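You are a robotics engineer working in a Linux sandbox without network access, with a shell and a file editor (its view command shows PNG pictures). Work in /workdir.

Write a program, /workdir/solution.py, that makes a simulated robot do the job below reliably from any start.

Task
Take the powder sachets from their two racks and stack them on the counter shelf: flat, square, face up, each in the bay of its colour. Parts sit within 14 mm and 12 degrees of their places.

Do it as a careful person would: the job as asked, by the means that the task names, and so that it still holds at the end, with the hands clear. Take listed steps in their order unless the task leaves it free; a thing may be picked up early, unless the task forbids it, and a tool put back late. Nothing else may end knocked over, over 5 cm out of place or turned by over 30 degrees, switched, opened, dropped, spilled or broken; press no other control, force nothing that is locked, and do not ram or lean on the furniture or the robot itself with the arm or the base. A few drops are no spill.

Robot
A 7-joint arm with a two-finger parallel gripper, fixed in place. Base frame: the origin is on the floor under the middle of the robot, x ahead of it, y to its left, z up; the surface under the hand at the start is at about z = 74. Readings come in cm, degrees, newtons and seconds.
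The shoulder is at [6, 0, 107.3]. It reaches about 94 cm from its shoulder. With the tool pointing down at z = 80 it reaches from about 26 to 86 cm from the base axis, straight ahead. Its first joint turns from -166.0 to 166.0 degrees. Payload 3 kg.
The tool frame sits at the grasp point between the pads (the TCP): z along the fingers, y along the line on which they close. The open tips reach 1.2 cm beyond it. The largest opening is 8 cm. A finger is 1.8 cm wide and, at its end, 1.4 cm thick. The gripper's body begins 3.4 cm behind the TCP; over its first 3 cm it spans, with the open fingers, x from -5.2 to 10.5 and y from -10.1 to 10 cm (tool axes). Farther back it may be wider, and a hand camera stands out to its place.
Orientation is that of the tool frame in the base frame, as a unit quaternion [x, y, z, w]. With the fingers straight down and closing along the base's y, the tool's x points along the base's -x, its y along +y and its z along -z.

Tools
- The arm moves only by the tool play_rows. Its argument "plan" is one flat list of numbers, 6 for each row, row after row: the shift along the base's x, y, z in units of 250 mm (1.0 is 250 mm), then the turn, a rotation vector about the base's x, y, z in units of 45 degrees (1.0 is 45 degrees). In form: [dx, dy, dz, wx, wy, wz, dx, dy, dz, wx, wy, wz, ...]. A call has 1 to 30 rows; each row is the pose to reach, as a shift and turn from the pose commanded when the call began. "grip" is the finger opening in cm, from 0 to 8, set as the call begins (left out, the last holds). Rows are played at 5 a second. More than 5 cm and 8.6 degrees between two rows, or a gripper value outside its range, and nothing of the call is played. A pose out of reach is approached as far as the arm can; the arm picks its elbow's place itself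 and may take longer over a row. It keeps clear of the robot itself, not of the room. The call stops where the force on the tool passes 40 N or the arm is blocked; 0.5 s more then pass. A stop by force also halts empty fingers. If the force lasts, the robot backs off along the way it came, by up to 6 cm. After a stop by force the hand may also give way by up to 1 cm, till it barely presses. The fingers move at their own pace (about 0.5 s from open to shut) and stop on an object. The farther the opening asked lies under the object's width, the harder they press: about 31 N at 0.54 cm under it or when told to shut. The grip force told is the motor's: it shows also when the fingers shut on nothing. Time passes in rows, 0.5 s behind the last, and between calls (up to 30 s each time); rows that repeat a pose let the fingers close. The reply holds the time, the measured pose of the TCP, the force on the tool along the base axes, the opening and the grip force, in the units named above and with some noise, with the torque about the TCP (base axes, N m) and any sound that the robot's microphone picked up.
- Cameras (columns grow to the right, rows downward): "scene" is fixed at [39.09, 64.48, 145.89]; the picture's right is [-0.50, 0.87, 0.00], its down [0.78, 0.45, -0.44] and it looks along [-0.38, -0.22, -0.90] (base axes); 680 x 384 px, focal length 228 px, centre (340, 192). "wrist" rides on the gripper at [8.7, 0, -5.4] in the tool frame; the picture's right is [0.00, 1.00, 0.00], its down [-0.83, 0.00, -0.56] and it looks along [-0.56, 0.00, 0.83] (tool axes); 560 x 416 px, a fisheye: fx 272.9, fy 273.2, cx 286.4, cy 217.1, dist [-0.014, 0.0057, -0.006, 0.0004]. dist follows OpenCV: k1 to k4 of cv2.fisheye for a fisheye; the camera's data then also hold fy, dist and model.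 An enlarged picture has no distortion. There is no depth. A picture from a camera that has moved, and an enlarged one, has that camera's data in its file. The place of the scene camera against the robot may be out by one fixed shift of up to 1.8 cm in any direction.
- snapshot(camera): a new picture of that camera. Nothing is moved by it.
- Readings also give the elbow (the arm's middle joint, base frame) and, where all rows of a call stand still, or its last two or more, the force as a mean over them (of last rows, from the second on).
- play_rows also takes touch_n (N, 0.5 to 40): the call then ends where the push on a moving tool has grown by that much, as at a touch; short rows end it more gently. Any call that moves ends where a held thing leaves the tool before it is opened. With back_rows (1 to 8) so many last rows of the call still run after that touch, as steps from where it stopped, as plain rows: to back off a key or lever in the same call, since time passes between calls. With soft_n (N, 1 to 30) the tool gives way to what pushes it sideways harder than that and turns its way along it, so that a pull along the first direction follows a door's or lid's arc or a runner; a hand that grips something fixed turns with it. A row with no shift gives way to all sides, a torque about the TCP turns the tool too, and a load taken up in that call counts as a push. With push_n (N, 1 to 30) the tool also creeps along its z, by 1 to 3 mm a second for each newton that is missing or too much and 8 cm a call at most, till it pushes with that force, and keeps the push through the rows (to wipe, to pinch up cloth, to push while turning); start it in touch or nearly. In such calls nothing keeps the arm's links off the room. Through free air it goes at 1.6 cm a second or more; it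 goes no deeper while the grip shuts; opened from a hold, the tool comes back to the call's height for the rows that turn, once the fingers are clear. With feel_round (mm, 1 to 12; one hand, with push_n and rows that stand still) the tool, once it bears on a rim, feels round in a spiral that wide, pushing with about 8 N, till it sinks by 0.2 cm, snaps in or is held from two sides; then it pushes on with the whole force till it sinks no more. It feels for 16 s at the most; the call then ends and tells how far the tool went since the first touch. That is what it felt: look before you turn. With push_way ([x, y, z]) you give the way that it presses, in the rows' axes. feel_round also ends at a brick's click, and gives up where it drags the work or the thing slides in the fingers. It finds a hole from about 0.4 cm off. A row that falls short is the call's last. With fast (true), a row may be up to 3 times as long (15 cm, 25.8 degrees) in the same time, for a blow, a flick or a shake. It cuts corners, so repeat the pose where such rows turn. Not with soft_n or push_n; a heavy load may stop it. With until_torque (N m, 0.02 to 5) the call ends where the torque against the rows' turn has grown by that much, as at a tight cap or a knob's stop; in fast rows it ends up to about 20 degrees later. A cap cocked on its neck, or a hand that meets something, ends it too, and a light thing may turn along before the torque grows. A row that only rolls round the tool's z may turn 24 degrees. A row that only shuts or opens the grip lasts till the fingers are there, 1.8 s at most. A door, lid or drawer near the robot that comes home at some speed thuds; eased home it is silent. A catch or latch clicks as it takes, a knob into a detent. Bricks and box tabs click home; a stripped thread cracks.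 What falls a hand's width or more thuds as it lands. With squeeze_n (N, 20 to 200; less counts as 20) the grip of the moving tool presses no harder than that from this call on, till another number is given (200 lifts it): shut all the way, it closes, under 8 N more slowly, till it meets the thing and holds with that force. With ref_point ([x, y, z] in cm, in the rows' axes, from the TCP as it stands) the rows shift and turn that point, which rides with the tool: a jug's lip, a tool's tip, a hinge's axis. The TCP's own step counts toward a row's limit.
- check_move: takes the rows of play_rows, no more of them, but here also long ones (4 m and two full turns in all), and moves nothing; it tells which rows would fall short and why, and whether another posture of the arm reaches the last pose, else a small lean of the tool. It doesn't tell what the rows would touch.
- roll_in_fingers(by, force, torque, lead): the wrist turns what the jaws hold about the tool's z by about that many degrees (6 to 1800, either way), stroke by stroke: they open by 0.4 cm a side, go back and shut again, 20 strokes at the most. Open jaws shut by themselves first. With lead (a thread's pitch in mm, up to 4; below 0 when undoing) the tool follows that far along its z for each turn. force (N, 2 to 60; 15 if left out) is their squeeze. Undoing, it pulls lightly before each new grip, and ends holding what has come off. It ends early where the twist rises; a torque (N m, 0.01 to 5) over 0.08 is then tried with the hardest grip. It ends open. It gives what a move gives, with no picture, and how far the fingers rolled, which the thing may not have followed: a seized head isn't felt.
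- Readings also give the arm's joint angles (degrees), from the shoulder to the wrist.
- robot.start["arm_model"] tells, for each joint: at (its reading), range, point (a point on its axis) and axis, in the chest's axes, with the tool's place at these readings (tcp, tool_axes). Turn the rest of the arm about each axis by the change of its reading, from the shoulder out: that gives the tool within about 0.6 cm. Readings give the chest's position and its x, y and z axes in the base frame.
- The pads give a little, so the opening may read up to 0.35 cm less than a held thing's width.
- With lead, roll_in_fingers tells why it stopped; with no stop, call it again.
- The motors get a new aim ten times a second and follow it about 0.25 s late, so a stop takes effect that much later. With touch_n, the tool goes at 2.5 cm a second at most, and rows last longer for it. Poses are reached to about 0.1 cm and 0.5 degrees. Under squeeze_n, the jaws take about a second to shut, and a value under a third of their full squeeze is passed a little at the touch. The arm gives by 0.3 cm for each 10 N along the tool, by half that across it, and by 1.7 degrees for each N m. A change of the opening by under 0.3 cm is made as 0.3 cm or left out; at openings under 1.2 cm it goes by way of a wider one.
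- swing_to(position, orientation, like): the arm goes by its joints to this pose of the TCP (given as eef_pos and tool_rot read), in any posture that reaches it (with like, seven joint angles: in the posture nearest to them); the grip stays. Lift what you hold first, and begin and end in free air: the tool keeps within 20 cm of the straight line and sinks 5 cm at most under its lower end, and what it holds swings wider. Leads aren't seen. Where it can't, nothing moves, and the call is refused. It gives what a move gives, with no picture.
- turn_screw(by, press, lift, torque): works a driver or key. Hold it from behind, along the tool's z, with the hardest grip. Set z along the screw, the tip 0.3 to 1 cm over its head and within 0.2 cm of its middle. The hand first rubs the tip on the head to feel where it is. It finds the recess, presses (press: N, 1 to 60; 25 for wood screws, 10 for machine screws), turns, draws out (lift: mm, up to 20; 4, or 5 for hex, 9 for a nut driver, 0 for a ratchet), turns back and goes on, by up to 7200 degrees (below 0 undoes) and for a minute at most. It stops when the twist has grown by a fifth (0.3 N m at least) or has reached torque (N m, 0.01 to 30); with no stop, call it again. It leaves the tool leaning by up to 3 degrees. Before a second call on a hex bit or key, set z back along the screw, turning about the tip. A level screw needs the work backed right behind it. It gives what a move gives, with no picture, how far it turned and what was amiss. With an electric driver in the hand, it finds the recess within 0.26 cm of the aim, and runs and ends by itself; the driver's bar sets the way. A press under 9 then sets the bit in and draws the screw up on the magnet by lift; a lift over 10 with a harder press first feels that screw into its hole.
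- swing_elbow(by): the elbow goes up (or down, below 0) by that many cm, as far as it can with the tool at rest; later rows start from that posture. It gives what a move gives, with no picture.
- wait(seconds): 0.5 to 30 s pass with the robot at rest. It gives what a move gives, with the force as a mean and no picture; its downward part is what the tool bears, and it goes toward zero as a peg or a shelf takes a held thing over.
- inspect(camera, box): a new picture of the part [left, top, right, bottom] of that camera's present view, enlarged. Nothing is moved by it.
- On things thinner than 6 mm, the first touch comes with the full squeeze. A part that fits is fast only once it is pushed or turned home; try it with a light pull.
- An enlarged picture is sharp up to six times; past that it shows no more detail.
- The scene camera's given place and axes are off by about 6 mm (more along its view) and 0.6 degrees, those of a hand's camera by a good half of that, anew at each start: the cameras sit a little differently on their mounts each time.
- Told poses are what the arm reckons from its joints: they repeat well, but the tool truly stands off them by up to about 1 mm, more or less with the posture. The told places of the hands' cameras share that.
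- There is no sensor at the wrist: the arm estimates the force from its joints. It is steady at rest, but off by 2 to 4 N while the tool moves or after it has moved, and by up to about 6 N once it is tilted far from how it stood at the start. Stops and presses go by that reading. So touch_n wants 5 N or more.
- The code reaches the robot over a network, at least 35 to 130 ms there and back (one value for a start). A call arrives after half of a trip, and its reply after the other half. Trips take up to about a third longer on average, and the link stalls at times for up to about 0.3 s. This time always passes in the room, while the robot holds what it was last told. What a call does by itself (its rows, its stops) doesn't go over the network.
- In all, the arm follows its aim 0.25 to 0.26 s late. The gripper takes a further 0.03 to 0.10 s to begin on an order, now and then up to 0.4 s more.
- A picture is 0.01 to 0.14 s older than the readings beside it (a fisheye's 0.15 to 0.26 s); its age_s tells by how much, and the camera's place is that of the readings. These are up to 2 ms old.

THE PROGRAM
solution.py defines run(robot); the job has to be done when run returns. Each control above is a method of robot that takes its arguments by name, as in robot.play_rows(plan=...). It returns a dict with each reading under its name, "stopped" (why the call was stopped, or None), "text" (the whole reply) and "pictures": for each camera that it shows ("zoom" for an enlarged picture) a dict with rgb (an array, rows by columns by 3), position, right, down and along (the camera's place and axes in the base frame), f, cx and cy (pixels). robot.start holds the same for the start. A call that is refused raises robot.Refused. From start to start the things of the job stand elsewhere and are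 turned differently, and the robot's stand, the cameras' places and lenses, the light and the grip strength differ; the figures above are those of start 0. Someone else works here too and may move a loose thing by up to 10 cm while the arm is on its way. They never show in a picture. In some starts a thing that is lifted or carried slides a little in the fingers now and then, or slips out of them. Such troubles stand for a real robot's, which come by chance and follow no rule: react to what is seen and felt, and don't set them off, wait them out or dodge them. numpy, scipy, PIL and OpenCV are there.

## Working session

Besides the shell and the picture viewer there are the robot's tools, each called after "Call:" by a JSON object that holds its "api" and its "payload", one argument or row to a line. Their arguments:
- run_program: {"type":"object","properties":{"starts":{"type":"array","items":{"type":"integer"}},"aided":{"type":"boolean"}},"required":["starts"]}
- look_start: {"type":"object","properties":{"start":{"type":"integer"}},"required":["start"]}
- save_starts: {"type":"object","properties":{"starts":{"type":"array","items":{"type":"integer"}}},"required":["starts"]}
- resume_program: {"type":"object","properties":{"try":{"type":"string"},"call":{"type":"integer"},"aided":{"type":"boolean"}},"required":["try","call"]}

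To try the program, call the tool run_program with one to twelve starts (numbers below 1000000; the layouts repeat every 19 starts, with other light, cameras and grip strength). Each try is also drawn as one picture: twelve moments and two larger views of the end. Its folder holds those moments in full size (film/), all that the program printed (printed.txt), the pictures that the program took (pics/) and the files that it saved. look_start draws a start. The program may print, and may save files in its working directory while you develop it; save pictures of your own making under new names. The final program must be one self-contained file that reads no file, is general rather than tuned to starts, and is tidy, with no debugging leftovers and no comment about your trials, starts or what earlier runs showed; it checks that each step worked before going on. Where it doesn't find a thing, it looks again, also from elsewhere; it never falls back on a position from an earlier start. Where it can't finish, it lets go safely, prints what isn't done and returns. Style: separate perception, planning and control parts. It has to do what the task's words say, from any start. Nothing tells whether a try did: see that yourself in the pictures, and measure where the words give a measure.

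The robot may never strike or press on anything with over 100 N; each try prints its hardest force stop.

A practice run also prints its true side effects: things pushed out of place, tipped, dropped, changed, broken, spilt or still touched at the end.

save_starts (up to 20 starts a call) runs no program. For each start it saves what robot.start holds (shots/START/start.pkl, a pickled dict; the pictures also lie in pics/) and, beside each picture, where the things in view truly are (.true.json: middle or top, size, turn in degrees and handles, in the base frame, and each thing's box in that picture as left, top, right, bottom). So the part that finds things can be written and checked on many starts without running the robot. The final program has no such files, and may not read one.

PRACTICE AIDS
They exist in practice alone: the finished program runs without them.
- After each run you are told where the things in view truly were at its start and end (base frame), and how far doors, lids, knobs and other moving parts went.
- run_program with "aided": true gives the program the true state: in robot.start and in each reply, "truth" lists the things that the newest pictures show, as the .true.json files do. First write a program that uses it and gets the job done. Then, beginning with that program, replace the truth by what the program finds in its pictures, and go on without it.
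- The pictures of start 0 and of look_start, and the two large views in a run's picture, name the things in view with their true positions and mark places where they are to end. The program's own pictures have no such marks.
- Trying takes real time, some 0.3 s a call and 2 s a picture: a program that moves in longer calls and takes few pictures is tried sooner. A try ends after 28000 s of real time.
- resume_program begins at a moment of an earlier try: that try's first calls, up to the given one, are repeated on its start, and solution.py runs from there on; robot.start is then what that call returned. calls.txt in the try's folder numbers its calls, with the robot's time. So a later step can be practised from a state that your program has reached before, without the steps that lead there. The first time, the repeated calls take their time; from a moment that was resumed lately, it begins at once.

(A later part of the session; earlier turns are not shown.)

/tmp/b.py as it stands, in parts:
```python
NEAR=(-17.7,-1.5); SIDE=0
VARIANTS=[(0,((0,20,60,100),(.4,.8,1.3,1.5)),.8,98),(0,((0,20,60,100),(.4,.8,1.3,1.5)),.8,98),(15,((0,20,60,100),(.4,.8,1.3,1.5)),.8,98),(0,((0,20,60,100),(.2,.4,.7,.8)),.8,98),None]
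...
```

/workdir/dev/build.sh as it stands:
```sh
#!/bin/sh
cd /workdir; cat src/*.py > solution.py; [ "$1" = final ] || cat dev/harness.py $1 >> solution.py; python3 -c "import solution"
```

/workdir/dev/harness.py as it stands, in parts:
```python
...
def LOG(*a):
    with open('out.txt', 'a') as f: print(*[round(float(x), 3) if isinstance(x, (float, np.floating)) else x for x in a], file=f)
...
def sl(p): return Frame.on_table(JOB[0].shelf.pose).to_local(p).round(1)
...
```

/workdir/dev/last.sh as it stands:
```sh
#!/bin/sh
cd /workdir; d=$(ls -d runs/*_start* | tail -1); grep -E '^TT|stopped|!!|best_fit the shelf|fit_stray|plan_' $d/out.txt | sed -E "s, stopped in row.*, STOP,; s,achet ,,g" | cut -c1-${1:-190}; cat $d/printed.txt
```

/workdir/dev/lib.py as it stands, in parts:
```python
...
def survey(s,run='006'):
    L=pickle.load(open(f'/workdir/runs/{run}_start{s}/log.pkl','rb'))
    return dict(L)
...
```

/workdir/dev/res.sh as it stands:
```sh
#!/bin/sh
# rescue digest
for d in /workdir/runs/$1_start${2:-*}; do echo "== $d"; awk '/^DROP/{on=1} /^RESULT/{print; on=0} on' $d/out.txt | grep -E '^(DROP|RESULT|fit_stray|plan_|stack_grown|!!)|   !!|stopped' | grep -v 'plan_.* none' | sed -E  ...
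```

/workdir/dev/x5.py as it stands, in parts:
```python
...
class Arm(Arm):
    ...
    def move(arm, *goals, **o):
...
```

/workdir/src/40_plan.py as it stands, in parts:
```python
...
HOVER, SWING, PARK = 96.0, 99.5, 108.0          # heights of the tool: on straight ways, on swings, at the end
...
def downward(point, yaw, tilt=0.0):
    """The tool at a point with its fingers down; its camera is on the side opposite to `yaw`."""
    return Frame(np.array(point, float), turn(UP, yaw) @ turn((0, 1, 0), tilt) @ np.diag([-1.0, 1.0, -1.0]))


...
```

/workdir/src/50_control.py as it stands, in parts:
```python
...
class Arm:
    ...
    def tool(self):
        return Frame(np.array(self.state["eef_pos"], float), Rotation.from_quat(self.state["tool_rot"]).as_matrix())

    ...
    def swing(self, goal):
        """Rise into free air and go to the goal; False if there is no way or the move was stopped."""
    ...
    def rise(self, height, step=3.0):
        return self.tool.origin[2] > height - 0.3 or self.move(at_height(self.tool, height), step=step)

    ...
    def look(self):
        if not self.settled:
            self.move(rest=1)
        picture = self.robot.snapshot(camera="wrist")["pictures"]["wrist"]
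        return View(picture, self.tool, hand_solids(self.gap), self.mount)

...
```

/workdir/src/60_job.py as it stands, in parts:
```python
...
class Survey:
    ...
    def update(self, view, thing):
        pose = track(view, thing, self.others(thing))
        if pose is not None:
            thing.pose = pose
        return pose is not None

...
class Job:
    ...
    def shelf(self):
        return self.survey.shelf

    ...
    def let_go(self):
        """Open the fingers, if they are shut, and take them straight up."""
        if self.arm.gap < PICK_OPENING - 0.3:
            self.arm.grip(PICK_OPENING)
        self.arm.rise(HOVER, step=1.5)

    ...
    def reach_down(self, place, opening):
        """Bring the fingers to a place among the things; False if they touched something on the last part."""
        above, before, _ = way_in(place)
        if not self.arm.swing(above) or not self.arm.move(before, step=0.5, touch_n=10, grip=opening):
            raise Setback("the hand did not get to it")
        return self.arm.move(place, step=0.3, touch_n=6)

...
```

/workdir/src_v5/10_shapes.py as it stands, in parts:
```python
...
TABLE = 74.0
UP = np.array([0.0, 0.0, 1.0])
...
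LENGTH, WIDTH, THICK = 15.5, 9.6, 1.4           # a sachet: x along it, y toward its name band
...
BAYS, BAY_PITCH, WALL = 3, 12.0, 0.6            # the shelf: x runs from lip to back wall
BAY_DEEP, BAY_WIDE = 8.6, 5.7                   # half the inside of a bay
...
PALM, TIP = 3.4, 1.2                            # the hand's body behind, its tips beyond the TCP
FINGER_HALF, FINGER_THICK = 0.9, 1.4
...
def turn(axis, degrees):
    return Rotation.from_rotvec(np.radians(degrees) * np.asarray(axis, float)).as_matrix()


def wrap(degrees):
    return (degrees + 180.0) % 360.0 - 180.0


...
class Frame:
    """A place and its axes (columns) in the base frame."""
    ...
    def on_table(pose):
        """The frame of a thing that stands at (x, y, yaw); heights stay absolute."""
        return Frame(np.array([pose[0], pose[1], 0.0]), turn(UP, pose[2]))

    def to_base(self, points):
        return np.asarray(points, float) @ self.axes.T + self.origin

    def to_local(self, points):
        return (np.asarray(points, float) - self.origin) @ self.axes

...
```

Call:
{"api": "run_program", "payload": {
  "starts": [3,4,9,11,13,14],
  "aided": true
}}

```text
start 3: the program ran to its end; ended at 791 s after 433 calls; force stops 0; side effects: none; picture: runs/046_start3/film.png
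truly, at the start (base frame, cm): washing powder sachet middle [4.7, 50.7, 79.3], turned 135.0 degrees; washing powder sachet middle [6.4, 53.7, 79.3], turned 135.0 degrees; washing powder sachet middle [8.2, 56.7, 79.3], turned 135.0 degrees; washing powder sachet middle [9.9, 59.8, 79.3], turned 135.0 degrees; washing powder sachet middle [11.7, 62.8, 79.3], turned 135.0 degrees; washing powder sachet middle [13.4, 65.9, 79.3], turned 135.0 degrees; washing powder sachet middle [15.1, 68.9, 79.3], turned 135.0 degrees; washing powder sachet middle [16.9, 71.9, 79.3], turned 135.0 degrees; washing powder sachet middle [18.6, 75.0, 79.3], turned 135.0 degrees; washing powder sachet middle [48.8, 3.2, 79.3], turned 135.0 degrees; washing powder sachet middle [51.1, 5.8, 79.3], turned 135.0 degrees; washing powder sachet middle [53.4, 8.4, 79.3], turned 135.0 degrees; washing powder sachet middle [55.7, 11.0, 79.3], turned 135.0 degrees; washing powder sachet middle [58.1, 13.6, 79.3], turned 135.0 degrees; washing powder sachet middle [60.4, 16.2, 79.3], turned 135.0 degrees; washing powder sachet middle [62.7, 18.8, 79.3], turned 135.0 degrees
truly, at the end (base frame, cm): washing powder sachet middle [25.6, 47.1, 78.4], turned -45.0 degrees; washing powder sachet middle [6.4, 53.6, 79.3], turned 32.0 degrees; washing powder sachet middle [8.1, 56.6, 79.3], turned 60.0 degrees; washing powder sachet middle [12.4, 32.9, 74.7], turned 140.0 degrees; washing powder sachet middle [25.5, 47.1, 77.0], turned -45.0 degrees; washing powder sachet middle [10.1, 64.8, 80.2], turned 48.0 degrees; washing powder sachet middle [42.8, 30.3, 79.9], turned -45.0 degrees; washing powder sachet middle [34.1, 38.9, 75.5], turned -45.0 degrees; washing powder sachet middle [42.6,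 30.3, 78.4], turned -45.0 degrees; washing powder sachet middle [51.0, 5.7, 79.3], turned -127.0 degrees; washing powder sachet middle [53.4, 8.3, 79.3], turned -127.0 degrees; washing powder sachet middle [55.7, 11.0, 79.3], turned -127.0 degrees; washing powder sachet middle [42.6, 30.3, 77.0], turned -45.0 degrees; washing powder sachet middle [60.4, 16.2, 79.3], turned -127.0 degrees; washing powder sachet middle [65.0, 21.4, 79.3], turned -127.0 degrees; washing powder sachet middle [66.6, 24.6, 79.3], turned -93.0 degrees
Not done: the orange sachet from slot 9 of the right rack: it fell and was not found again
Not done: the purple sachet from slot 4 of the left rack: it fell and lies where the fingers can't get at it
Not done: the green sachet from slot 6 of the left rack: it fell and lies where the fingers can't get at it

start 4: the program ran to its end; ended at 1022 s after 541 calls; force stops 0; side effects: none; picture: runs/046_start4/film.png
truly, at the start (base frame, cm): washing powder sachet middle [35.9, 40.2, 79.3], turned -90.0 degrees; washing powder sachet middle [39.4, 39.7, 79.3], turned -90.0 degrees; washing powder sachet middle [42.8, 39.3, 79.3], turned -90.0 degrees; washing powder sachet middle [46.3, 38.9, 79.3], turned -90.0 degrees; washing powder sachet middle [49.8, 38.5, 79.3], turned -90.0 degrees; washing powder sachet middle [53.3, 38.0, 79.3], turned -90.0 degrees; washing powder sachet middle [56.7, 37.6, 79.3], turned -90.0 degrees; washing powder sachet middle [60.2, 37.2, 79.3], turned -90.0 degrees; washing powder sachet middle [63.7, 36.7, 79.3], turned -90.0 degrees; washing powder sachet middle [37.6, -25.3, 79.3], turned 0.0 degrees; washing powder sachet middle [41.0, -26.2, 79.3], turned 0.0 degrees; washing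 powder sachet middle [44.4, -27.1, 79.3], turned 0.0 degrees; washing powder sachet middle [47.7, -28.0, 79.3], turned 0.0 degrees; washing powder sachet middle [51.1, -28.9, 79.3], turned 0.0 degrees; washing powder sachet middle [54.5, -29.8, 79.3], turned 0.0 degrees; washing powder sachet middle [57.9, -30.7, 79.3], turned 0.0 degrees
truly, at the end (base frame, cm): washing powder sachet middle [52.3, 15.2, 78.4], turned -91.0 degrees; washing powder sachet middle [51.2, 25.0, 78.8], turned -91.0 degrees; washing powder sachet middle [43.0, 39.3, 79.3], turned -120.0 degrees; washing powder sachet middle [52.1, 3.0, 77.0], turned -89.0 degrees; washing powder sachet middle [52.1, 15.2, 77.0], turned -89.0 degrees; washing powder sachet middle [53.4, 38.0, 79.3], turned -114.0 degrees; washing powder sachet middle [60.3, 37.2, 79.3], turned -114.0 degrees; washing powder sachet middle [51.8, 4.7, 75.5], turned -89.0 degrees; washing powder sachet middle [53.1, -17.6, 78.2], turned 80.0 degrees; washing powder sachet middle [41.5, -25.4, 79.3], turned -60.0 degrees; washing powder sachet middle [44.6, -27.2, 79.3], turned -59.0 degrees; washing powder sachet middle [52.5, 15.0, 81.3], turned -89.0 degrees; washing powder sachet middle [53.1, -8.7, 77.0], turned -90.0 degrees; washing powder sachet middle [54.6, -29.9, 79.3], turned -59.0 degrees; washing powder sachet middle [52.8, -8.5, 75.5], turned -89.0 degrees; washing powder sachet middle [61.5, -31.7, 79.3], turned -59.0 degrees
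Not done: the orange sachet from slot 2 of the right rack: it fell and was not found again
Not done: the purple sachet from slot 2 of the left rack: it fell and was not found again
Not done: the green sachet from slot 1 of the right rack: it fell and lies where the fingers can't get at it

start 9: the program ran to its end; ended at 984 s after 516 calls; force stops 0; side effects: st green on the floor; picture: runs/046_start9/film.png
truly, at the start (base frame, cm): washing powder sachet middle [10.5, 63.5, 79.3], turned 0.0 degrees; washing powder sachet middle [12.8, 66.1, 79.3], turned 0.0 degrees; washing powder sachet middle [15.1, 68.8, 79.3], turned 0.0 degrees; washing powder sachet middle [17.4, 71.4, 79.3], turned 0.0 degrees; washing powder sachet middle [19.7, 74.1, 79.3], turned 0.0 degrees; washing powder sachet middle [21.9, 76.7, 79.3], turned 0.0 degrees; washing powder sachet middle [24.2, 79.4, 79.3], turned 0.0 degrees; washing powder sachet middle [26.5, 82.0, 79.3], turned 0.0 degrees; washing powder sachet middle [28.8, 84.7, 79.3], turned 0.0 degrees; washing powder sachet middle [58.5, 19.9, 79.3], turned -45.0 degrees; washing powder sachet middle [61.4, 21.9, 79.3], turned -45.0 degrees; washing powder sachet middle [64.3, 23.8, 79.3], turned -45.0 degrees; washing powder sachet middle [67.2, 25.8, 79.3], turned -45.0 degrees; washing powder sachet middle [70.1, 27.7, 79.3], turned -45.0 degrees; washing powder sachet middle [73.1, 29.7, 79.3], turned -45.0 degrees; washing powder sachet middle [76.0, 31.7, 79.3], turned -45.0 degrees
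truly, at the end (base frame, cm): washing powder sachet middle [2.9, 76.1, 77.7], turned -150.0 degrees; washing powder sachet middle [45.5, 49.7, 78.4], turned -44.0 degrees; washing powder sachet middle [8.6, 61.4, 79.3], turned 1.0 degrees; washing powder sachet middle [36.7, 57.8, 77.0], turned -43.0 degrees; washing powder sachet middle [15.4, 69.3, 79.3], turned -111.0 degrees; washing powder sachet middle [20.0, 74.7, 79.3], turned 1.0 degrees; washing powder sachet middle [45.1, 49.8, 75.5], turned -43.0 degrees; washing powder sachet middle [57.4, 19.1, 79.3], turned -146.0 degrees; washing powder sachet middle [45.1, 50.4, 82.8], turned -43.0 degrees; washing powder sachet middle [63.1, 23.0, 79.3], turned -145.0 degrees; washing powder sachet middle [54.4, 41.5, 77.0], turned -43.0 degrees; washing powder sachet middle [45.5, 49.8, 81.3], turned -43.0 degrees; washing powder sachet middle [52.7, 42.3, 75.5], turned -43.0 degrees; washing powder sachet middle [44.4, 51.0, 79.9], turned -43.0 degrees; washing powder sachet middle [77.7, 32.8, 79.3], turned -145.0 degrees; counter shelf middle [45.1, 50.3, 79.5], turned -43.0 degrees
Not done: the orange sachet from slot 1 of the left rack: it fell and lies where the fingers can't get at it
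Not done: the green sachet from slot 1 of the right rack: it fell and was not found again

start 11: the program ran to its end; ended at 1729 s after 845 calls; force stops 0; side effects: none; picture: runs/046_start11/film.png
truly, at the start (base frame, cm): washing powder sachet middle [25.4, 47.2, 79.3], turned -45.0 degrees; washing powder sachet middle [28.2, 49.3, 79.3], turned -45.0 degrees; washing powder sachet middle [31.0, 51.4, 79.3], turned -45.0 degrees; washing powder sachet middle [33.9, 53.4, 79.3], turned -45.0 degrees; washing powder sachet middle [36.7, 55.5, 79.3], turned -45.0 degrees; washing powder sachet middle [39.5, 57.6, 79.3], turned -45.0 degrees; washing powder sachet middle [42.3, 59.6, 79.3], turned -45.0 degrees; washing powder sachet middle [45.2, 61.7, 79.3], turned -45.0 degrees; washing powder sachet middle [48.0, 63.7, 79.3], turned -45.0 degrees; washing powder sachet middle [71.0, -7.3, 79.3], turned -45.0 degrees; washing powder sachet middle [73.0, -4.4, 79.3], turned -45.0 degrees; washing powder sachet middle [74.9, -1.4, 79.3], turned -45.0 degrees; washing powder sachet middle [76.8, 1.5, 79.3], turned -45.0 degrees; washing powder sachet middle [78.7, 4.4, 79.3], turned -45.0 degrees; washing powder sachet middle [80.6, 7.3, 79.3], turned -45.0 degrees; washing powder sachet middle [82.5, 10.3, 79.3], turned -45.0 degrees
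truly, at the end (base frame, cm): washing powder sachet middle [45.4, 33.6, 78.4], turned -45.0 degrees; washing powder sachet middle [55.6, 24.4, 78.4], turned -45.0 degrees; washing powder sachet middle [30.9, 51.2, 79.3], turned 36.0 degrees; washing powder sachet middle [55.2, 24.2, 77.0], turned -45.0 degrees; washing powder sachet middle [45.8, 34.0, 77.0], turned -45.0 degrees; washing powder sachet middle [63.8, 10.7, 83.5], turned -137.0 degrees; washing powder sachet middle [46.8, 32.9, 75.5], turned -45.0 degrees; washing powder sachet middle [63.6, 17.8, 79.9], turned -46.0 degrees; washing powder sachet middle [55.1, 24.7, 75.5], turned -45.0 degrees; washing powder sachet middle [61.5, 15.6, 78.4], turned -46.0 degrees; washing powder sachet middle [73.9, -5.9, 79.3], turned -70.0 degrees; washing powder sachet middle [75.6, -2.8, 79.3], turned -106.0 degrees; washing powder sachet middle [77.4, 0.2, 79.3], turned -108.0 degrees; washing powder sachet middle [80.9, 6.3, 79.3], turned -109.0 degrees; washing powder sachet middle [63.5, 16.6, 75.5], turned -45.0 degrees; washing powder sachet middle [81.9, 13.1, 80.2], turned -108.0 degrees
Not done: the orange sachet from slot 9 of the right rack: it did not come up
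Not done: the purple sachet from slot 8 of the right rack: it fell and lies where the fingers can't get at it
Not done: the green sachet from slot 6 of the left rack: it fell and lies where the fingers can't get at it

start 13: the program ran to its end; ended at 922 s after 469 calls; force stops 0; side effects: none; picture: runs/046_start13/film.png
truly, at the start (base frame, cm): washing powder sachet middle [5.3, 64.1, 79.3], turned 135.0 degrees; washing powder sachet middle [8.3, 66.0, 79.3], turned 135.0 degrees; washing powder sachet middle [11.2, 67.9, 79.3], turned 135.0 degrees; washing powder sachet middle [14.1, 69.8, 79.3], turned 135.0 degrees; washing powder sachet middle [17.1, 71.8, 79.3], turned 135.0 degrees; washing powder sachet middle [20.0, 73.7, 79.3], turned 135.0 degrees; washing powder sachet middle [22.9, 75.6, 79.3], turned 135.0 degrees; washing powder sachet middle [25.8, 77.5, 79.3], turned 135.0 degrees; washing powder sachet middle [28.8, 79.4, 79.3], turned 135.0 degrees; washing powder sachet middle [57.9, 19.2, 79.3], turned -45.0 degrees; washing powder sachet middle [60.5, 21.6, 79.3], turned -45.0 degrees; washing powder sachet middle [63.1, 24.0, 79.3], turned -45.0 degrees; washing powder sachet middle [65.7, 26.4, 79.3], turned -45.0 degrees; washing powder sachet middle [68.2, 28.7, 79.3], turned -45.0 degrees; washing powder sachet middle [70.8, 31.1, 79.3], turned -45.0 degrees; washing powder sachet middle [73.4, 33.5, 79.3], turned -45.0 degrees
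truly, at the end (base frame, cm): washing powder sachet middle [0.8, 61.1, 79.3], turned -18.0 degrees; washing powder sachet middle [41.6, 46.0, 78.4], turned -45.0 degrees; washing powder sachet middle [6.8, 65.0, 79.3], turned -18.0 degrees; washing powder sachet middle [41.1, 45.8, 77.0], turned -45.0 degrees; washing powder sachet middle [15.8, 72.4, 84.8], turned -56.0 degrees; washing powder sachet middle [15.6, 70.8, 79.3], turned -146.0 degrees; washing powder sachet middle [32.5, 54.1, 75.5], turned -45.0 degrees; washing powder sachet middle [21.4, 74.7, 79.3], turned 34.0 degrees; washing powder sachet middle [40.8, 45.8, 75.5], turned -45.0 degrees; washing powder sachet middle [57.9, 19.2, 79.3], turned 40.0 degrees; washing powder sachet middle [60.5, 21.6, 79.3], turned 40.0 degrees; washing powder sachet middle [63.0, 24.0, 79.3], turned 43.0 degrees; washing powder sachet middle [65.6, 26.3, 79.3], turned -137.0 degrees; washing powder sachet middle [68.2, 28.7, 79.3], turned 43.0 degrees; washing powder sachet middle [70.8, 31.0, 79.3], turned -138.0 degrees; washing powder sachet middle [49.6, 37.3, 75.5], turned -45.0 degrees
Not done: the orange sachet from slot 5 of the left rack: it did not come up
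Not done: the purple sachet from slot 8 of the right rack: it did not come up
Not done: the green sachet from slot 5 of the right rack: the fingers met something on their way down

start 14: the program ran to its end; ended at 1382 s after 666 calls; force stops 0; side effects: none; picture: runs/046_start14/film.png
truly, at the start (base frame, cm): washing powder sachet middle [11.2, 54.0, 79.3], turned 0.0 degrees; washing powder sachet middle [14.0, 56.1, 79.3], turned 0.0 degrees; washing powder sachet middle [16.7, 58.3, 79.3], turned 0.0 degrees; washing powder sachet middle [19.4, 60.5, 79.3], turned 0.0 degrees; washing powder sachet middle [22.2, 62.7, 79.3], turned 0.0 degrees; washing powder sachet middle [24.9, 64.8, 79.3], turned 0.0 degrees; washing powder sachet middle [27.7, 67.0, 79.3], turned 0.0 degrees; washing powder sachet middle [30.4, 69.2, 79.3], turned 0.0 degrees; washing powder sachet middle [33.2, 71.4, 79.3], turned 0.0 degrees; washing powder sachet middle [57.2, 5.4, 79.3], turned -45.0 degrees; washing powder sachet middle [60.1, 7.2, 79.3], turned -45.0 degrees; washing powder sachet middle [63.1, 9.1, 79.3], turned -45.0 degrees; washing powder sachet middle [66.1, 11.0, 79.3], turned -45.0 degrees; washing powder sachet middle [69.0, 12.9, 79.3], turned -45.0 degrees; washing powder sachet middle [72.0, 14.7, 79.3], turned -45.0 degrees; washing powder sachet middle [74.9, 16.6, 79.3], turned -45.0 degrees
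truly, at the end (base frame, cm): washing powder sachet middle [11.1, 53.9, 79.3], turned 35.0 degrees; washing powder sachet middle [45.1, 35.1, 78.4], turned -44.0 degrees; washing powder sachet middle [16.7, 58.3, 79.3], turned 35.0 degrees; washing powder sachet middle [44.7, 34.9, 77.0], turned -43.0 degrees; washing powder sachet middle [21.9, 62.6, 81.9], turned -142.0 degrees; washing powder sachet middle [24.9, 64.8, 79.3], turned -142.0 degrees; washing powder sachet middle [36.1, 43.6, 75.5], turned -43.0 degrees; washing powder sachet middle [30.3, 69.1, 79.3], turned 35.0 degrees; washing powder sachet middle [44.7, 35.2, 75.5], turned -43.0 degrees; washing powder sachet middle [57.2, 5.4, 79.3], turned 21.0 degrees; washing powder sachet middle [60.1, 7.2, 79.3], turned 21.0 degrees; washing powder sachet middle [63.1, 9.1, 79.3], turned 21.0 degrees; washing powder sachet middle [66.0, 11.0, 79.3], turned 21.0 degrees; washing powder sachet middle [69.0, 12.8, 79.3], turned 21.0 degrees; washing powder sachet middle [71.9, 14.7, 79.3], turned 21.0 degrees; washing powder sachet middle [53.4, 26.7, 75.5], turned -43.0 degrees
Not done: the orange sachet from slot 5 of the left rack: it fell and was not found again
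Not done: the purple sachet from slot 8 of the right rack: it did not come up
```

```bash
cd /workdir && dev/res.sh 046 '*' 110 | grep -vE '^ fit 0.0 .* (8[0-9]|7[0-9])\.[0-9] (up|down)XX|stack_grown True|^!! SETBACK it fell'
```

```text
== /workdir/runs/046_start11
DROP orange [3, 1, 1] 5/14 [ 1.9 -26.8 96. ] yaw -13 call 151
 fit 0.0 [ 2.4 -22.8 87.0] 18.1 43.0 up
 fit 0.6 [ 2.6 -23.0 84.8] 13.6 2.7 up
plan_pinch ((-1.0), span=9.6, depth=2.0, offset=(-4.6)) 8.0 7.2 z [ 0.1 -0.5 -0.8] [ -2.2 -22.9 84.6] [ -2.1 -
!! SETBACK it did not come up
 fit 0.6 [ 2.8 -24.3 84.7] 25.9 1.0 up
plan_pinch ((-1.0), span=15.5, depth=2.0, offset=(-1.6)) 8.0 5.7 z [-0.5 -0.2 -0.8 ] [ 6. -21. 84.7] [ 2.5 -22
!! SETBACK it did not come up
 fit 0.5 [ 0.5 -25.6 84.7] 22.5 2.3 up
plan_pinch ((-1.0), span=9.6, depth=2.0, offset=(0.0)) 8.0 4.6 z [ 0.2 -0.7 -0.6] [ 0. -24.3 85.5] [ 0.4 -24.8
 #224 stopped in row 10: the force on the tool changed by as much as was ask
stack_grown False
 fit 0.1 [-0.6 13.0 79.4 ] 0.1 6.3 up
stack_grown False
plan_scoop ((1.0), span=15.5, depth=1.7, offset=0.0) -1.0 20.0 [-6.4 13. 81.6] [-3. 12. 81.4]
!! SETBACK it did not come up
 fit 0.1 [-0.6 13.0 79.1] 0.3 1.5 up
stack_grown False
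plan_scoop ((1.0), span=15.5, depth=1.7, offset=0.0) -1.0 20.0 [-6.4 13. 81.6] [-3. 12. 81.4]
!! SETBACK it did not come up
 fit 0.1 [-0.5 13.0 79.2 ] -0.1 1.9 up
stack_grown False
plan_scoop ((1.0), span=15.5, depth=1.7, offset=0.0) -1.0 20.0 [-6.3 13. 81.6] [-3. 12. 81.4]
!! SETBACK it did not come up
 fit 0.1 [-0.5 13.1 79.1] 0.7 0.7 up
stack_grown False
plan_scoop ((1.0), span=15.5, depth=1.7, offset=0.0) -1.0 20.0 [-6.2 13. 81.6] [-3. 12. 81.4]
!! SETBACK it did not come up
 fit 0.1 [-0.6 13.1 79.1] 0.5 1.7 up
stack_grown False
plan_scoop ((1.0), span=15.5, depth=1.7, offset=0.0) -1.0 20.0 [-6.3 13. 81.6] [-3. 12. 81.4]
!! SETBACK it did not come up
 fit 0.1 [-0.4 13.0 79.3] 1.3 3.6 up
stack_grown False
plan_scoop ((1.0), span=15.5, depth=1.7, offset=0.0) -1.0 20.0 [-6.1 12.9 81.6] [-3. 12. 81.4]
!! SETBACK it did not come up
!! SETBACK it did not come up
RESULT FAIL it did not come up
DROP purple [3, 3, 1] 13/24 [ 2.1 -27.9 96.1] yaw -72 call 449
 fit 0.3 [ 6.3 -27.1 79.9] -64.5 0.6 up
 fit 0.6 [ 6.5 -27.3 80.1] -65.4 1.0 up
RESULT FAIL it fell and lies where the fingers can't get at it
DROP green [3, 3, 3] 7/17 [ 2.4 30.1 96. ] yaw -12 call 557
 fit 0.0 [ 8.2 19.0 91.4 ] 46.3 80.5 down
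 fit 0.3 [ 1.8 30.1 92.7] 29.2 71.9 up
 fit 0.5 [ 2.0 32.6 83.6] -10.6 35.5 up
plan_pinch ((-1.0), span=15.5, depth=2.0, offset=(0.0)) 5.0 2.7 z [ 0.6 -0.1 -0.7] [-1.9 33.3 87.4] [-0.2 32.9
stack_grown False
 fit 0.0 [ -3.2 -12.3 80.8] 3.6 21.5 up
plan_pinch ((-1.0), span=15.5, depth=0.2, offset=(0.0)) 8.0 6.9 z [-0.2 -0.0 -0.9] [ 1.2 -12. 84.2] [ -6.6 -11
!! SETBACK it did not come up
 fit 0.1 [ 0.4 -11.2 79.8] 2.1 3.1 up
RESULT ok
DROP green [3, 3, 4] 14/15 [-0.1 -8.9 96. ] yaw 0 call 664
 fit 0.1 [-11.2 -21.1 77.6] 11.1 27.5 down
 fit 0.2 [-11.3 -21.1 77.5] 13.1 27.6 down
plan_pinch ((1.0), span=9.6, depth=1.0, offset=(-1.5)) 8.0 6.0 z [ 0.3 -0.3 -0.8] [-13.7 -20.2 79.3] [-14. -22
 #695 stopped in row 8: the held thing left the tool; the commanded pose is 
!! SETBACK it did not come up
 fit 0.2 [-14.9 -21.4 76.5 ] 6.3 23.8 down
plan_pinch ((1.0), span=9.6, depth=2.0, offset=(0.0)) 8.0 3.6 z [ 0.1 -0.4 -0.9 ] [-15.2 -20.5 77.7] [-15.4 -2
 #722 stopped in row 3: the force on the tool changed by as much as was aske
stack_grown False
 fit 0.1 [ -0.2 -11.1 84.6] -3.1 35.1 up
plan_pinch ((-1.0), span=9.6, depth=2.0, offset=(0.0)) 8.0 3.3 z [ 0.3 0.5 -0.8 ] [ -1. -11.9 86.6] [ -1.8 -10
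 #747 stopped in row 17: the force on the tool changed by as much as was ask
!! SETBACK the fingers met something on their way to it
 fit 0.1 [ 0.3 -10.8 81.9] 1.9 23.7 up
plan_pinch ((-1.0), span=9.6, depth=1.0, offset=(3.1)) 8.0 6.7 z [-0.0 0.4 -0.9] [ -2.5 -12.3 84.4] [ -2.3 -10
 #764 stopped in row 3: the force on the tool changed by as much as was aske
!! SETBACK the fingers met something on their way to it
 fit 0.1 [ -0.0 -10.8 82.4] 2.6 29.6 up
plan_pinch ((-1.0), span=9.6, depth=2.0, offset=(3.1)) 8.0 4.6 z [-0.0 0.5 -0.8] [ -3. -11.7 84.7] [ -2.9 -10.
 #781 stopped in row 5: the force on the tool changed by as much as was aske
!! SETBACK the fingers met something on their way to it
 fit 0.1 [ -0.2 -10.7 82.2] 1.3 25.8 up
plan_pinch ((-1.0), span=9.6, depth=2.0, offset=(3.1)) 8.0 5.7 z [-0.0 0.1 -0.9] [ -3.3 -12.1 83. ] [-3.1 -7.9
 #797 stopped in row 24: the force on the tool changed by as much as was ask
!! SETBACK the hand did not get to it
 fit 0.1 [ -0.9 -10.9 81.1] 0.4 10.5 up
stack_grown False
plan_pinch ((-1.0), span=15.5, depth=1.0, offset=(0.0)) 8.0 6.4 z [ 0.5 -0.1 -0.7] [ -5.8 -10.9 82. ] [-1.7 -8
!! SETBACK it did not come up
 fit 0.1 [ 0.6 -10.8 81.3] 0.1 16.3 up
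RESULT FAIL it fell and lies where the fingers can't get at it
== /workdir/runs/046_start13
DROP orange [1, 1, 1] 7/13 [-0.5 33.2 95.9] yaw -13 call 116
 fit 0.5 [-0.2 32.9 92.8] -69.9 78.6 down
 fit 0.4 [ 0.7 36.4 84.6] -9.2 2.5 up
plan_pinch ((-1.0), span=9.6, depth=0.2, offset=(-1.5)) 8.0 8.4 z [ 0.0 0.6 -0.7] [ 1.9 33.7 86. ] [ 2.2 35.1 
!! SETBACK it did not come up
 fit 0.4 [ 0.7 36.6 84.7] -8.6 0.9 up
plan_pinch ((-1.0), span=9.6, depth=1.0, offset=(3.1)) 8.0 7.9 z [ 0.0 0.5 -0.8 ] [-2.7 35.2 85.5] [-2.4 36.8 
!! SETBACK it did not come up
 fit 0.4 [ 0.7 37.3 84.6] -11.6 0.5 up
plan_pinch ((-1.0), span=9.6, depth=0.2, offset=(-1.5)) 8.0 8.3 z [ 0.1 0.5 -0.8 ] [ 1.8 34.7 86.1] [ 2.1 36.3
!! SETBACK it did not come up
 fit 0.4 [ 1.0 37.3 84.7] -13.0 0.6 up
plan_pinch ((-1.0), span=9.6, depth=0.2, offset=(-1.5)) 8.0 8.3 z [ 0.1 0.5 -0.8 ] [ 2. 34.6 86.2] [ 2.4 36.2 
!! SETBACK it did not come up
 fit 0.4 [ 0.9 37.5 84.7 ] -12.9 0.9 up
plan_pinch ((-1.0), span=9.6, depth=0.2, offset=(-1.5)) 8.0 8.3 z [ 0.1 0.5 -0.8 ] [ 1.9 34.8 86.2] [ 2.2 36.4
!! SETBACK it did not come up
 fit 0.4 [ 1.1 37.5 84.7] -12.9 1.1 up
plan_pinch ((-1.0), span=9.6, depth=0.2, offset=(-1.5)) 8.0 8.3 z [ 0.1 0.5 -0.8 ] [ 2.1 34.9 86.2] [ 2.5 36.4
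!! SETBACK it did not come up
!! SETBACK it did not come up
RESULT FAIL it did not come up
DROP purple [1, 3, 1] 13/24 [ 4.7 -30.1 96. ] yaw -76 call 301
 fit 0.5 [ 3.9 -24.8 90.3] -75.4 63.2 up
 fit 0.8 [ 5.5 -27.3 84.7] -67.4 1.1 up
plan_pinch ((-1.0), span=9.6, depth=2.0, offset=(-3.1)) 8.0 6.3 z [-0.5 -0.2 -0.8] [ 5.6 -23.9 84.8] [ 3.9 -24
!! SETBACK it did not come up
 fit 0.7 [ 3.5 -28.3 84.6] -62.0 0.8 up
plan_pinch ((-1.0), span=15.5, depth=2.0, offset=(0.0)) 8.0 4.8 z [ 0.2 -0.5 -0.8] [ 1.5 -24.5 84.7] [ 3.6 -28
!! SETBACK it did not come up
 fit 0.7 [ 5.1 -30.8 84.7] -61.5 2.0 up
plan_pinch ((-1.0), span=15.5, depth=0.2, offset=(0.8)) 8.0 7.9 z [ 0.3 -0.5 -0.8] [ 3.3 -25.8 86.2] [ 4.9 -29
!! SETBACK it did not come up
 fit 0.7 [ 5.2 -31.0 84.7] -60.9 0.8 up
plan_pinch ((-1.0), span=15.5, depth=0.2, offset=(0.8)) 8.0 7.9 z [ 0.2 -0.5 -0.8] [ 3.3 -26. 86.2] [ 5.2 -29.
!! SETBACK it did not come up
 fit 0.7 [ 5.3 -31.1 84.7] -59.8 0.5 up
plan_pinch ((-1.0), span=15.5, depth=0.2, offset=(0.8)) 8.0 7.9 z [ 0.3 -0.5 -0.8] [ 3.4 -26.1 86.2] [ 5.4 -29
!! SETBACK it did not come up
 fit 0.7 [ 5.4 -31.2 84.7] -60.1 0.7 up
plan_pinch ((-1.0), span=15.5, depth=0.2, offset=(0.8)) 8.0 7.9 z [ 0.2 -0.5 -0.8] [ 3.5 -26.2 86.3] [ 5.6 -29
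!! SETBACK it did not come up
!! SETBACK it did not come up
RESULT FAIL it did not come up
RESULT FAIL the fingers met something on their way down
== /workdir/runs/046_start14
DROP orange [1, 1, 1] 1/13 [ 2.9 34.3 96. ] yaw -85 call 105
 fit 0.0 [ 2.5 31.4 90.9] 30.1 82.9 down
 fit 0.0 [ 2.8 10.5 81.8] -87.1 54.2 up
 fit 0.0 [ 6.5 31.5 88.8] 29.6 76.6 down
 fit 0.0 [ 4.0 8.4 81.0] -88.1 32.4 down
 fit 0.0 [ 18.8 -14.5 89.4] 38.6 85.6 down
 fit 0.0 [ 8.3 9.1 90.6] 6.2 69.1 up
plan_pinch ((-1.0), span=15.5, depth=2.0, offset=(0.0)) 4.0 1.2 z [ 0.3 0.0 -0.9] [ 6.3 8.9 96. ] [ 6.3 8.9 96
!! SETBACK it did not come up
 fit 0.0 [ 0.4 33.4 88.7] 65.4 87.8 down
 fit 0.0 [ 9.8 2.5 90.3] -59.7 43.1 down
 fit 0.0 [ 5.3 31.3 88.5] 47.1 86.4 up
 fit 0.0 [ 4.0 7.6 80.7] 89.9 28.6 down
 fit 0.0 [ 21.5 -11.1 89.9] -74.5 73.6 up
 fit 0.0 [10.3 10.9 89.7] -73.2 85.0 down
plan_pinch ((1.0), span=15.5, depth=2.0, offset=(0.0)) 4.0 1.0 z [-0.0 0.1 -0.9] [10.7 9.8 95.4] [10.7 9.8 95.
!! SETBACK it did not come up
 fit 0.0 [ 0.4 33.7 88.2] 55.4 89.1 down
 fit 0.0 [ 0.3 12.3 82.8] -83.1 50.7 up
 fit 0.0 [ 6.7 30.9 89.2] 4.2 72.3 down
 fit 0.0 [ 2.4 -13.2 86.4] -39.4 72.6 down
 fit 0.0 [ 18.1 -12.1 91.0] 83.6 56.3 up
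 fit 0.0 [ 8.9 14.7 86.6 ] -89.9 80.7 up
plan_pinch ((-1.0), span=9.6, depth=2.0, offset=(0.0)) 4.0 1.0 z [ 0.1 0. -0.9] [ 8.5 14.8 89.4] [ 8.5 14.8 89
!! SETBACK it did not come up
 fit 0.0 [ 1.4 34.5 88.2] -85.1 84.8 down
 fit 0.0 [ 6.3 32.4 88.7] 54.6 80.3 down
 fit 0.0 [-2.2 -7.0 85.2] -83.7 72.4 down
 fit 0.0 [ 20.2 -14.3 90.2] 56.6 88.5 down
 fit 0.0 [-11.6 -23.4 91.7] -27.2 70.4 up
stack_grown False
RESULT FAIL it fell and was not found again
DROP purple [1, 1, 1] 2/15 [-0.2 34.4 96. ] yaw -72 call 428
 fit 0.2 [-1.2 26.5 88.8 ] -3.2 85.5 down
 fit 0.5 [ 1.0 31.9 82.2] 84.2 31.8 up
plan_pinch ((-1.0), span=9.6, depth=2.0, offset=(6.2)) 8.0 6.5 z [-0.2 0.0 -0.9] [ 1.3 25.6 83.6] [-1.5 25.8 8
RESULT ok
DROP purple [1, 3, 1] 22/25 [ 0. -15.1 96. ] yaw 0 call 505
 fit 0.3 [ 0.8 -11.5 76.7] 0.1 1.5 up
plan_scoop ((1.0), span=15.5, depth=1.7, offset=0.0) -1.0 20.0 [ -4.8 -11.6 79.2] [ -3. -12. 78.5]
 #525 stopped in row 15: the held thing left the tool; the commanded pose is
!! SETBACK it did not come up
 fit 0.4 [ 0.3 -11.0 76.9] 0.4 3.6 up
plan_scoop ((1.0), span=15.5, depth=1.7, offset=0.0) -1.0 20.0 [ -5.3 -11.1 79.2] [ -3. -12. 78.5]
!! SETBACK it did not come up
 fit 0.4 [ 0.7 -11.1 76.6] -0.3 3.2 up
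plan_scoop ((1.0), span=15.5, depth=1.7, offset=0.0) -1.0 20.0 [ -5. -11.1 79.2] [ -3. -12. 78.5]
!! SETBACK it did not come up
 fit 0.4 [ 0.7 -11.2 76.7] 0.4 2.6 up
plan_scoop ((1.0), span=15.5, depth=1.7, offset=0.0) -1.0 20.0 [ -4.9 -11.2 79.2] [ -3. -12. 78.5]
!! SETBACK it did not come up
 fit 0.4 [ 0.7 -11.2 76.8] 0.4 2.5 up
plan_scoop ((1.0), span=15.5, depth=1.7, offset=0.0) -1.0 20.0 [ -5. -11.3 79.2] [ -3. -12. 78.5]
!! SETBACK it did not come up
 fit 0.4 [ 0.3 -11.1 76.8] -0.2 2.5 up
plan_scoop ((1.0), span=15.5, depth=1.7, offset=0.0) -1.0 20.0 [ -5.3 -11.1 79.2] [ -3. -12. 78.5]
!! SETBACK it did not come up
!! SETBACK it did not come up
RESULT FAIL it did not come up
== /workdir/runs/046_start3
DROP orange [3, 1, 1] 1/15 [ 11.2 -33.9 96. ] yaw -72 call 140
 fit 0.0 [20.1 -7.3 93.8] 60.9 54.2 up
 fit 0.0 [ -7.3 -27.7 86.0] 8.1 23.1 up
 fit 0.0 [ 19.8 -18.1 93.2] 75.2 77.0 up
 fit 0.0 [ 9.1 14.1 88.0] 72.6 37.6 down
stack_grown False
RESULT FAIL it fell and was not found again
DROP purple [3, 1, 1] 6/12 [-0. 28. 96.] yaw 0 call 215
 fit 0.3 [ 0.2 18.2 84.8] 4.6 2.9 down
 fit 0.6 [ 0.3 18.3 84.8] 4.0 2.5 down
plan_pinch ((1.0), span=9.6, depth=2.0, offset=(0.0)) 8.0 4.5 z [ 0.0 -0.7 -0.6] [ 0.2 19.8 85.6] [ 0.1 19.1 8
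!! SETBACK it did not come up
 fit 0.2 [-19.5 10.5 74.3] 6.1 2.5 down
 fit 0.2 [-19.5 10.4 74.5] 4.9 1.0 down
RESULT FAIL it fell and lies where the fingers can't get at it
DROP green [3, 1, 3] 1/16 [ 8.8 34.5 96. ] yaw -63 call 329
 fit 0.0 [-9.0 23.1 92.6] -87.6 79.9 down
 fit 0.0 [11.9 29.4 87.3 ] -36.0 87.7 down
 fit 0.1 [ 9.4 33.4 85.1] -61.3 89.1 down
plan_pinch ((1.0), span=9.6, depth=2.0, offset=(0.0)) 4.0 1.0 z [ 0. 0.0 -1. ] [ 9.4 33.3 88. ] [ 9.4 33.3 88.
RESULT ok
DROP green [3, 1, 4] 3/17 [ 2.4 31.9 95.9] yaw 66 call 399
 fit 0.1 [ 0.7 27.2 88.4] -54.1 80.2 up
 fit 0.6 [ 1.0 34.6 80.1] -86.3 1.8 up
RESULT FAIL it fell and lies where the fingers can't get at it
== /workdir/runs/046_start4
DROP orange [3, 1, 1] 15/17 [ 0.1 0.5 96.1] yaw 0 call 140
 fit 0.3 [ 0.3 0.2 77.0] 3.6 2.3 up
plan_scoop ((1.0), span=15.5, depth=1.7, offset=0.0) -1.0 20.0 [-5.3 -0.1 79.2] [-3. 0. 78.5]
RESULT ok
DROP orange [4, 1, 1] 10/26 [ -2.2 -30. 96. ] yaw 53 call 189
 fit 0.1 [ -1.1 -24.3 88.6] 12.5 78.6 up
 fit 0.1 [ -1.8 -29.4 83.0] 74.5 61.4 up
plan_pinch ((-1.0), span=9.6, depth=2.0, offset=(0.0)) 5.0 1.9 z [-0.2 0.0 -0.9] [ -1.3 -29.5 85.6] [ -2.4 -29
RESULT ok
DROP orange [5, 1, 1] 0/16 [-11.6 -29.8 96. ] yaw 74 call 247
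 fit 0.0 [-14.2 -29.4 89.3] -34.6 63.7 up
 fit 0.0 [18.2 2.1 92.4] -11.9 86.6 up
 fit 0.0 [21.1 -3.9 89.9] 84.5 84.1 down
 fit 0.0 [ 9.2 12.8 89.3] -85.5 89.3 down
plan_pinch ((1.0), span=15.5, depth=2.0, offset=(0.0)) 4.0 1.0 z [ 0.0 -0.1 -0.9] [ 9.2 13.7 95. ] [ 9.2 13.7 
!! SETBACK it did not come up
 fit 0.0 [ -4.4 -21.9 89. ] -69.5 45.0 up
 fit 0.0 [20.7 1.5 89.9] -85.0 69.2 up
 fit 0.0 [17.1 -0.3 90.4] 11.3 82.6 down
 fit 0.0 [-10.8 -25.6 90.0] 39.8 59.6 up
stack_grown False
RESULT FAIL it fell and was not found again
DROP purple [5, 2, 1] 8/13 [ 0. 23. 96.] yaw 0 call 396
 fit 0.0 [-0.7 20.5 78.8] -2.9 75.9 up
 fit 0.0 [20.0 -1.2 88.3] 13.2 54.4 up
 fit 0.0 [17.7 -3.4 91.0] -6.2 88.1 up
 fit 0.0 [-5.0 21.3 86.2] -57.1 81.0 down
 fit 0.0 [16.9 -7.7 87.6] -72.2 63.7 up
stack_grown False
RESULT FAIL it fell and was not found again
DROP green [5, 2, 2] 18/21 [ 0.1 -25.9 96. ] yaw 0 call 502
 fit 0.1 [ 0.6 -20.8 78.5] -13.0 61.6 up
plan_pinch ((-1.0), span=9.6, depth=2.0, offset=(-4.6)) 4.0 3.8 z [-0.1 -0.4 -0.8] [ -3.4 -18.5 81.3] [ -3.4 -
 #517 stopped in row 5: the force on the tool changed by as much as was aske
!! SETBACK the fingers met something on their way to it
 fit 0.1 [ 0.5 -21.2 78.0] -11.5 59.6 down
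RESULT FAIL it fell and lies where the fingers can't get at it
== /workdir/runs/046_start9
DROP orange [2, 1, 1] 2/10 [-16.2 31.8 95.9] yaw -57 call 141
 fit 0.2 [-10.0 30.8 89.5] -46.6 59.8 up
 fit 0.5 [-9.5 32.9 84.8] -57.6 0.2 up
plan_pinch ((-1.0), span=15.5, depth=2.0, offset=(-1.6)) 8.0 5.4 z [-0.4 0.6 -0.6] [-5.8 30.1 85.6] [-6.9 31.9
 #168 stopped in row 17: the force on the tool changed by as much as was ask
!! SETBACK the fingers met something on their way to it
 fit 0.5 [-9.5 33.0 84.7] -57.3 0.9 up
plan_pinch ((-1.0), span=15.5, depth=2.0, offset=(-0.8)) 8.0 5.3 z [-0.3 0.5 -0.8 ] [-6.6 29.9 84.7] [-8.8 33.
!! SETBACK it did not come up
 fit 0.5 [-11.0 35.8 84.6] -56.1 2.4 up
plan_pinch ((-1.0), span=15.5, depth=2.0, offset=(3.3)) 8.0 6.4 z [-0.2 0.4 -0.8] [-11.4 30.4 84.7] [-14.2 33.
!! SETBACK it did not come up
 fit 0.5 [-11.5 37.5 84.6] -66.6 1.9 up
plan_pinch ((-1.0), span=15.5, depth=2.0, offset=(3.3)) 8.0 6.2 z [-0.2 0.6 -0.6] [-12.9 32.2 85.4] [-14. 34.1
!! SETBACK it did not come up
 fit 0.2 [-14.2 40.7 84.5] 85.6 31.3 up
plan_pinch ((-1.0), span=9.6, depth=2.0, offset=(-4.6)) 8.0 5.3 z [ 0.4 -0.0 -0.8] [-15.3 36.2 86.9] [-14.2 36
!! SETBACK it did not come up
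 fit 0.1 [-11.7 40.4 83.0] 88.3 32.1 up
RESULT FAIL it fell and lies where the fingers can't get at it
DROP purple [2, 3, 1] 22/24 [ -0. -11.8 96. ] yaw -1 call 346
 fit 0.4 [ -0.7 -11.9 77. ] 4.2 1.6 up
plan_scoop ((1.0), span=15.5, depth=1.7, offset=0.0) -1.0 20.0 [ -6.4 -12.4 79.2] [ -3. -12. 78.5]
RESULT ok
DROP green [2, 6, 2] 6/21 [-11.8 -28.4 96. ] yaw -9 call 452
 fit 0.0 [19.9 3.7 93.8] -6.9 78.2 up
 fit 0.0 [22.3 18.9 92.1] 55.5 66.1 up
 fit 0.0 [ 21.2 -11.3 90.5] -72.8 86.7 up
 fit 0.0 [23.7 21.6 93.6] 68.5 24.9 down
stack_grown False
RESULT FAIL it fell and was not found again
```

```bash
cd /workdir && cat > dev/z1.py <<'E'
# flip against the lip, variants
def truth_of(job, near):
    o = job.arm.robot.r.snapshot(camera='wrist'); job.arm.robot.n += 1; F = Frame.on_table(job.shelf.pose)
    c = [(np.linalg.norm(F.to_local(t['centre'])[:2] - near), F.to_local(t['centre']), wrap(2*(t['yaw']-job.shelf.pose[2]-90))/2, t.get('tilt')) for t in o['truth'] if 'powder' in t['name']]
    return min(c, key=lambda x: x[0])[1:]
LIP = -BAY_DEEP - WALL
def tipat(job, p, tilt, side=0):
    F = Frame.on_table(job.shelf.pose); R = F.axes @ turn((0, 1, 0), tilt)
    return Frame(F.to_base(p) - FINGER_HALF * R[:, 0] + TIP * R[:, 2], R @ downward(UP, 180 * side).axes)
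def flip(job, y, x0, tilt, cuts, step, end, h=0.35):
    arm = job.arm; P = lambda x, z: tipat(job, (x, y, z), tilt, SIDE)
    first = P(x0 - 1.5, TABLE + h)
    job.reach_down(first, 0)
    arm.move(P(LIP - WIDTH - 0.3, TABLE + h), step=0.5, touch_n=12)
    path = []
    for a in np.r_[0:20:4, 20:end + .1:6]:
        s, c = np.sin(np.radians(a)), np.cos(np.radians(a))
        cut = np.interp(a, *cuts)
        path.append(P(LIP - (THICK - h) * s - WIDTH * c + cut, TABLE + WIDTH * s + h * c))
    ok = arm.move(*path, step=step)
    LOG('TT flipped', ok, sl(arm.tool.origin), arm.state['force'])
    arm.rise(HOVER, step=1.0)
def experiment(job):
    job.let_go(); near = np.array(NEAR); F = Frame.on_table(job.shelf.pose)
    for v in VARIANTS:
        job.arm.swing(downward(F.to_base((-6, near[1] / 2, 100)), job.shelf.pose[2])); job.survey.update(job.arm.look(), job.shelf)
        c, yaw, tilt = truth_of(job, near); near = c[:2]
        LOG('TT now', c, yaw, tilt, job.shelf.pose)
        if v is None: break
        if 30 < tilt < 150:   # knock it down again
            job.reach_down(tipat(job, (c[0] + 5, c[1], c[2] + 3), 0, SIDE), 0); job.arm.move(tipat(job, (c[0] - 2.5, c[1], c[2] + 3), 0, SIDE), step=.5)
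            job.arm.rise(HOVER); c, yaw, tilt = truth_of(job, near); LOG('TT down', c, yaw, tilt)
        LOG('TT variant', v)
        flip(job, c[1], c[0] - WIDTH / 2 - 1, *v)
E
(echo 'NEAR=(-17.7,-1.5); SIDE=0
VARIANTS=[(0,((0,20,60,100),(.4,.8,1.3,1.5)),.8,98),(0,((0,20,60,100),(.4,.8,1.3,1.5)),.8,98),(15,((0,20,60,100),(.4,.8,1.3,1.5)),.8,98),(0,((0,20,60,100),(.2,.4,.7,.8)),.8,98),None]'; cat dev/z1.py) > /tmp/b.py; python3 dev/mkres.py 045_start10 173 /tmp/b.py; grep -A8 '^DROP orange' runs/045_start10/out.txt | cut -c1-120
```

```text
DROP orange [4, 1, 1] f 0.6 [-0.3 -6.9 96. ] yaw 75 call 170
   #171 swing 282.6 [34.0, 53.36, 103.04] F [-0.2, -0.2, -1.0] g 2.26 0.0 q [58, 12, 5, 110, -1, 59, 108] 
   #173 pic
      T owder sachet [29.4, 32.6, 74.7] -122.0 0 [74.0, 75.4]
   #174 swing 286.4 [34.02, 47.69, 103.03] F [0.0, 1.4, -0.6] g 2.26 0.0 q [55, 3, 5, 121, 0, 56, 14] 
   #176 pic
   #177 swing 290.2 [39.75, 47.72, 102.97] F [-1.2, 0.7, 0.8] g 2.26 0.2 q [53, 9, 2, 114, 0, 58, -80] 
   #179 pic
   #180 swing 293.8 [39.67, 53.37, 103.0] F [-1.3, 1.2, -0.3] g 2.26 0.1 q [54, 16, 4, 103, -1, 61, -166] 
```

Call:
{"api": "resume_program", "payload": {
  "try": "045_start10",
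  "call": 173,
  "aided": true
}}

```text
start 10: the program ran to its end; ended at 403 s after 52 calls; force stops 0; side effects: none; picture: runs/047_start10/film.png
truly, at the start (base frame, cm): washing powder sachet middle [13.8, 60.9, 79.3], turned 0.0 degrees; washing powder sachet middle [15.9, 63.7, 79.3], turned 0.0 degrees; washing powder sachet middle [18.0, 66.5, 79.3], turned 0.0 degrees; washing powder sachet middle [20.0, 69.3, 79.3], turned 0.0 degrees; washing powder sachet middle [22.1, 72.1, 79.3], turned 0.0 degrees; washing powder sachet middle [24.2, 75.0, 79.3], turned 0.0 degrees; washing powder sachet middle [26.3, 77.8, 79.3], turned 0.0 degrees; washing powder sachet middle [28.3, 80.6, 79.3], turned 0.0 degrees; washing powder sachet middle [30.4, 83.4, 79.3], turned 0.0 degrees; washing powder sachet middle [57.4, 14.1, 79.3], turned 0.0 degrees; washing powder sachet middle [59.4, 17.0, 79.3], turned 0.0 degrees; washing powder sachet middle [61.4, 19.9, 79.3], turned 0.0 degrees; washing powder sachet middle [63.4, 22.7, 79.3], turned 0.0 degrees; washing powder sachet middle [65.4, 25.6, 79.3], turned 0.0 degrees; washing powder sachet middle [67.4, 28.5, 79.3], turned 0.0 degrees; washing powder sachet middle [69.3, 31.4, 79.3], turned 0.0 degrees
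truly, at the end (base frame, cm): washing powder sachet middle [33.7, 55.1, 78.4], turned -44.0 degrees; washing powder sachet middle [11.0, 56.9, 79.3], turned 54.0 degrees; washing powder sachet middle [13.1, 59.8, 79.3], turned 54.0 degrees; washing powder sachet middle [15.1, 62.6, 79.3], turned 54.0 degrees; washing powder sachet middle [33.2, 54.9, 77.0], turned -44.0 degrees; washing powder sachet middle [19.3, 68.2, 79.3], turned 54.0 degrees; washing powder sachet middle [33.3, 55.1, 75.5], turned -44.0 degrees; washing powder sachet middle [23.5, 73.8, 79.3], turned 54.0 degrees; washing powder sachet middle [41.9, 46.7, 75.5], turned -44.0 degrees; washing powder sachet middle [57.5, 14.2, 79.3], turned 52.0 degrees; washing powder sachet middle [59.5, 17.1, 79.3], turned 52.0 degrees; washing powder sachet middle [61.5, 20.0, 79.3], turned 52.0 degrees; washing powder sachet middle [33.6, 35.8, 74.7], turned -134.0 degrees; washing powder sachet middle [65.4, 25.7, 79.3], turned 52.0 degrees; washing powder sachet middle [67.4, 28.6, 79.3], turned 52.0 degrees; washing powder sachet middle [50.7, 38.4, 75.5], turned -44.0 degrees
```

```bash
cd /workdir && dev/last.sh 170 | grep -v best_fit
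```

```text
TT now [-18.02  -1.63  74.7 ] -76.842 0 [41.03 46.47 44.84]
TT variant (0, ((0, 20, 60, 100), (0.4, 0.8, 1.3, 1.5)), 0.8, 98)
TT flipped True [-8.3 -1.6 84.7] [-0.3, 0.3, -0.2]
TT now [-14.2  -2.2  74.7] 89.821 0 [41.24 46.72 45.18]
TT variant (0, ((0, 20, 60, 100), (0.4, 0.8, 1.3, 1.5)), 0.8, 98)
TT flipped True [-8.3 -2.2 84.7] [-1.3, 0.1, -0.4]
TT now [-14.23  -2.18  74.7 ] -89.586 0 [41.5  46.99 45.59]
TT variant (15, ((0, 20, 60, 100), (0.4, 0.8, 1.3, 1.5)), 0.8, 98)
TT flipped True [-7.9 -2.1 84.9] [-2.6, -1.6, -0.1]
TT now [-14.19  -2.09  74.7 ] -89.677 0 [41.82 47.42 45.68]
TT variant (0, ((0, 20, 60, 100), (0.2, 0.4, 0.7, 0.8)), 0.8, 98)
TT flipped True [-9.  -2.2 84.6] [-0.9, -1.0, 1.2]
TT now [-14.2   -2.19  74.7 ] -89.841 0 [41.92 47.51 45.84]
```

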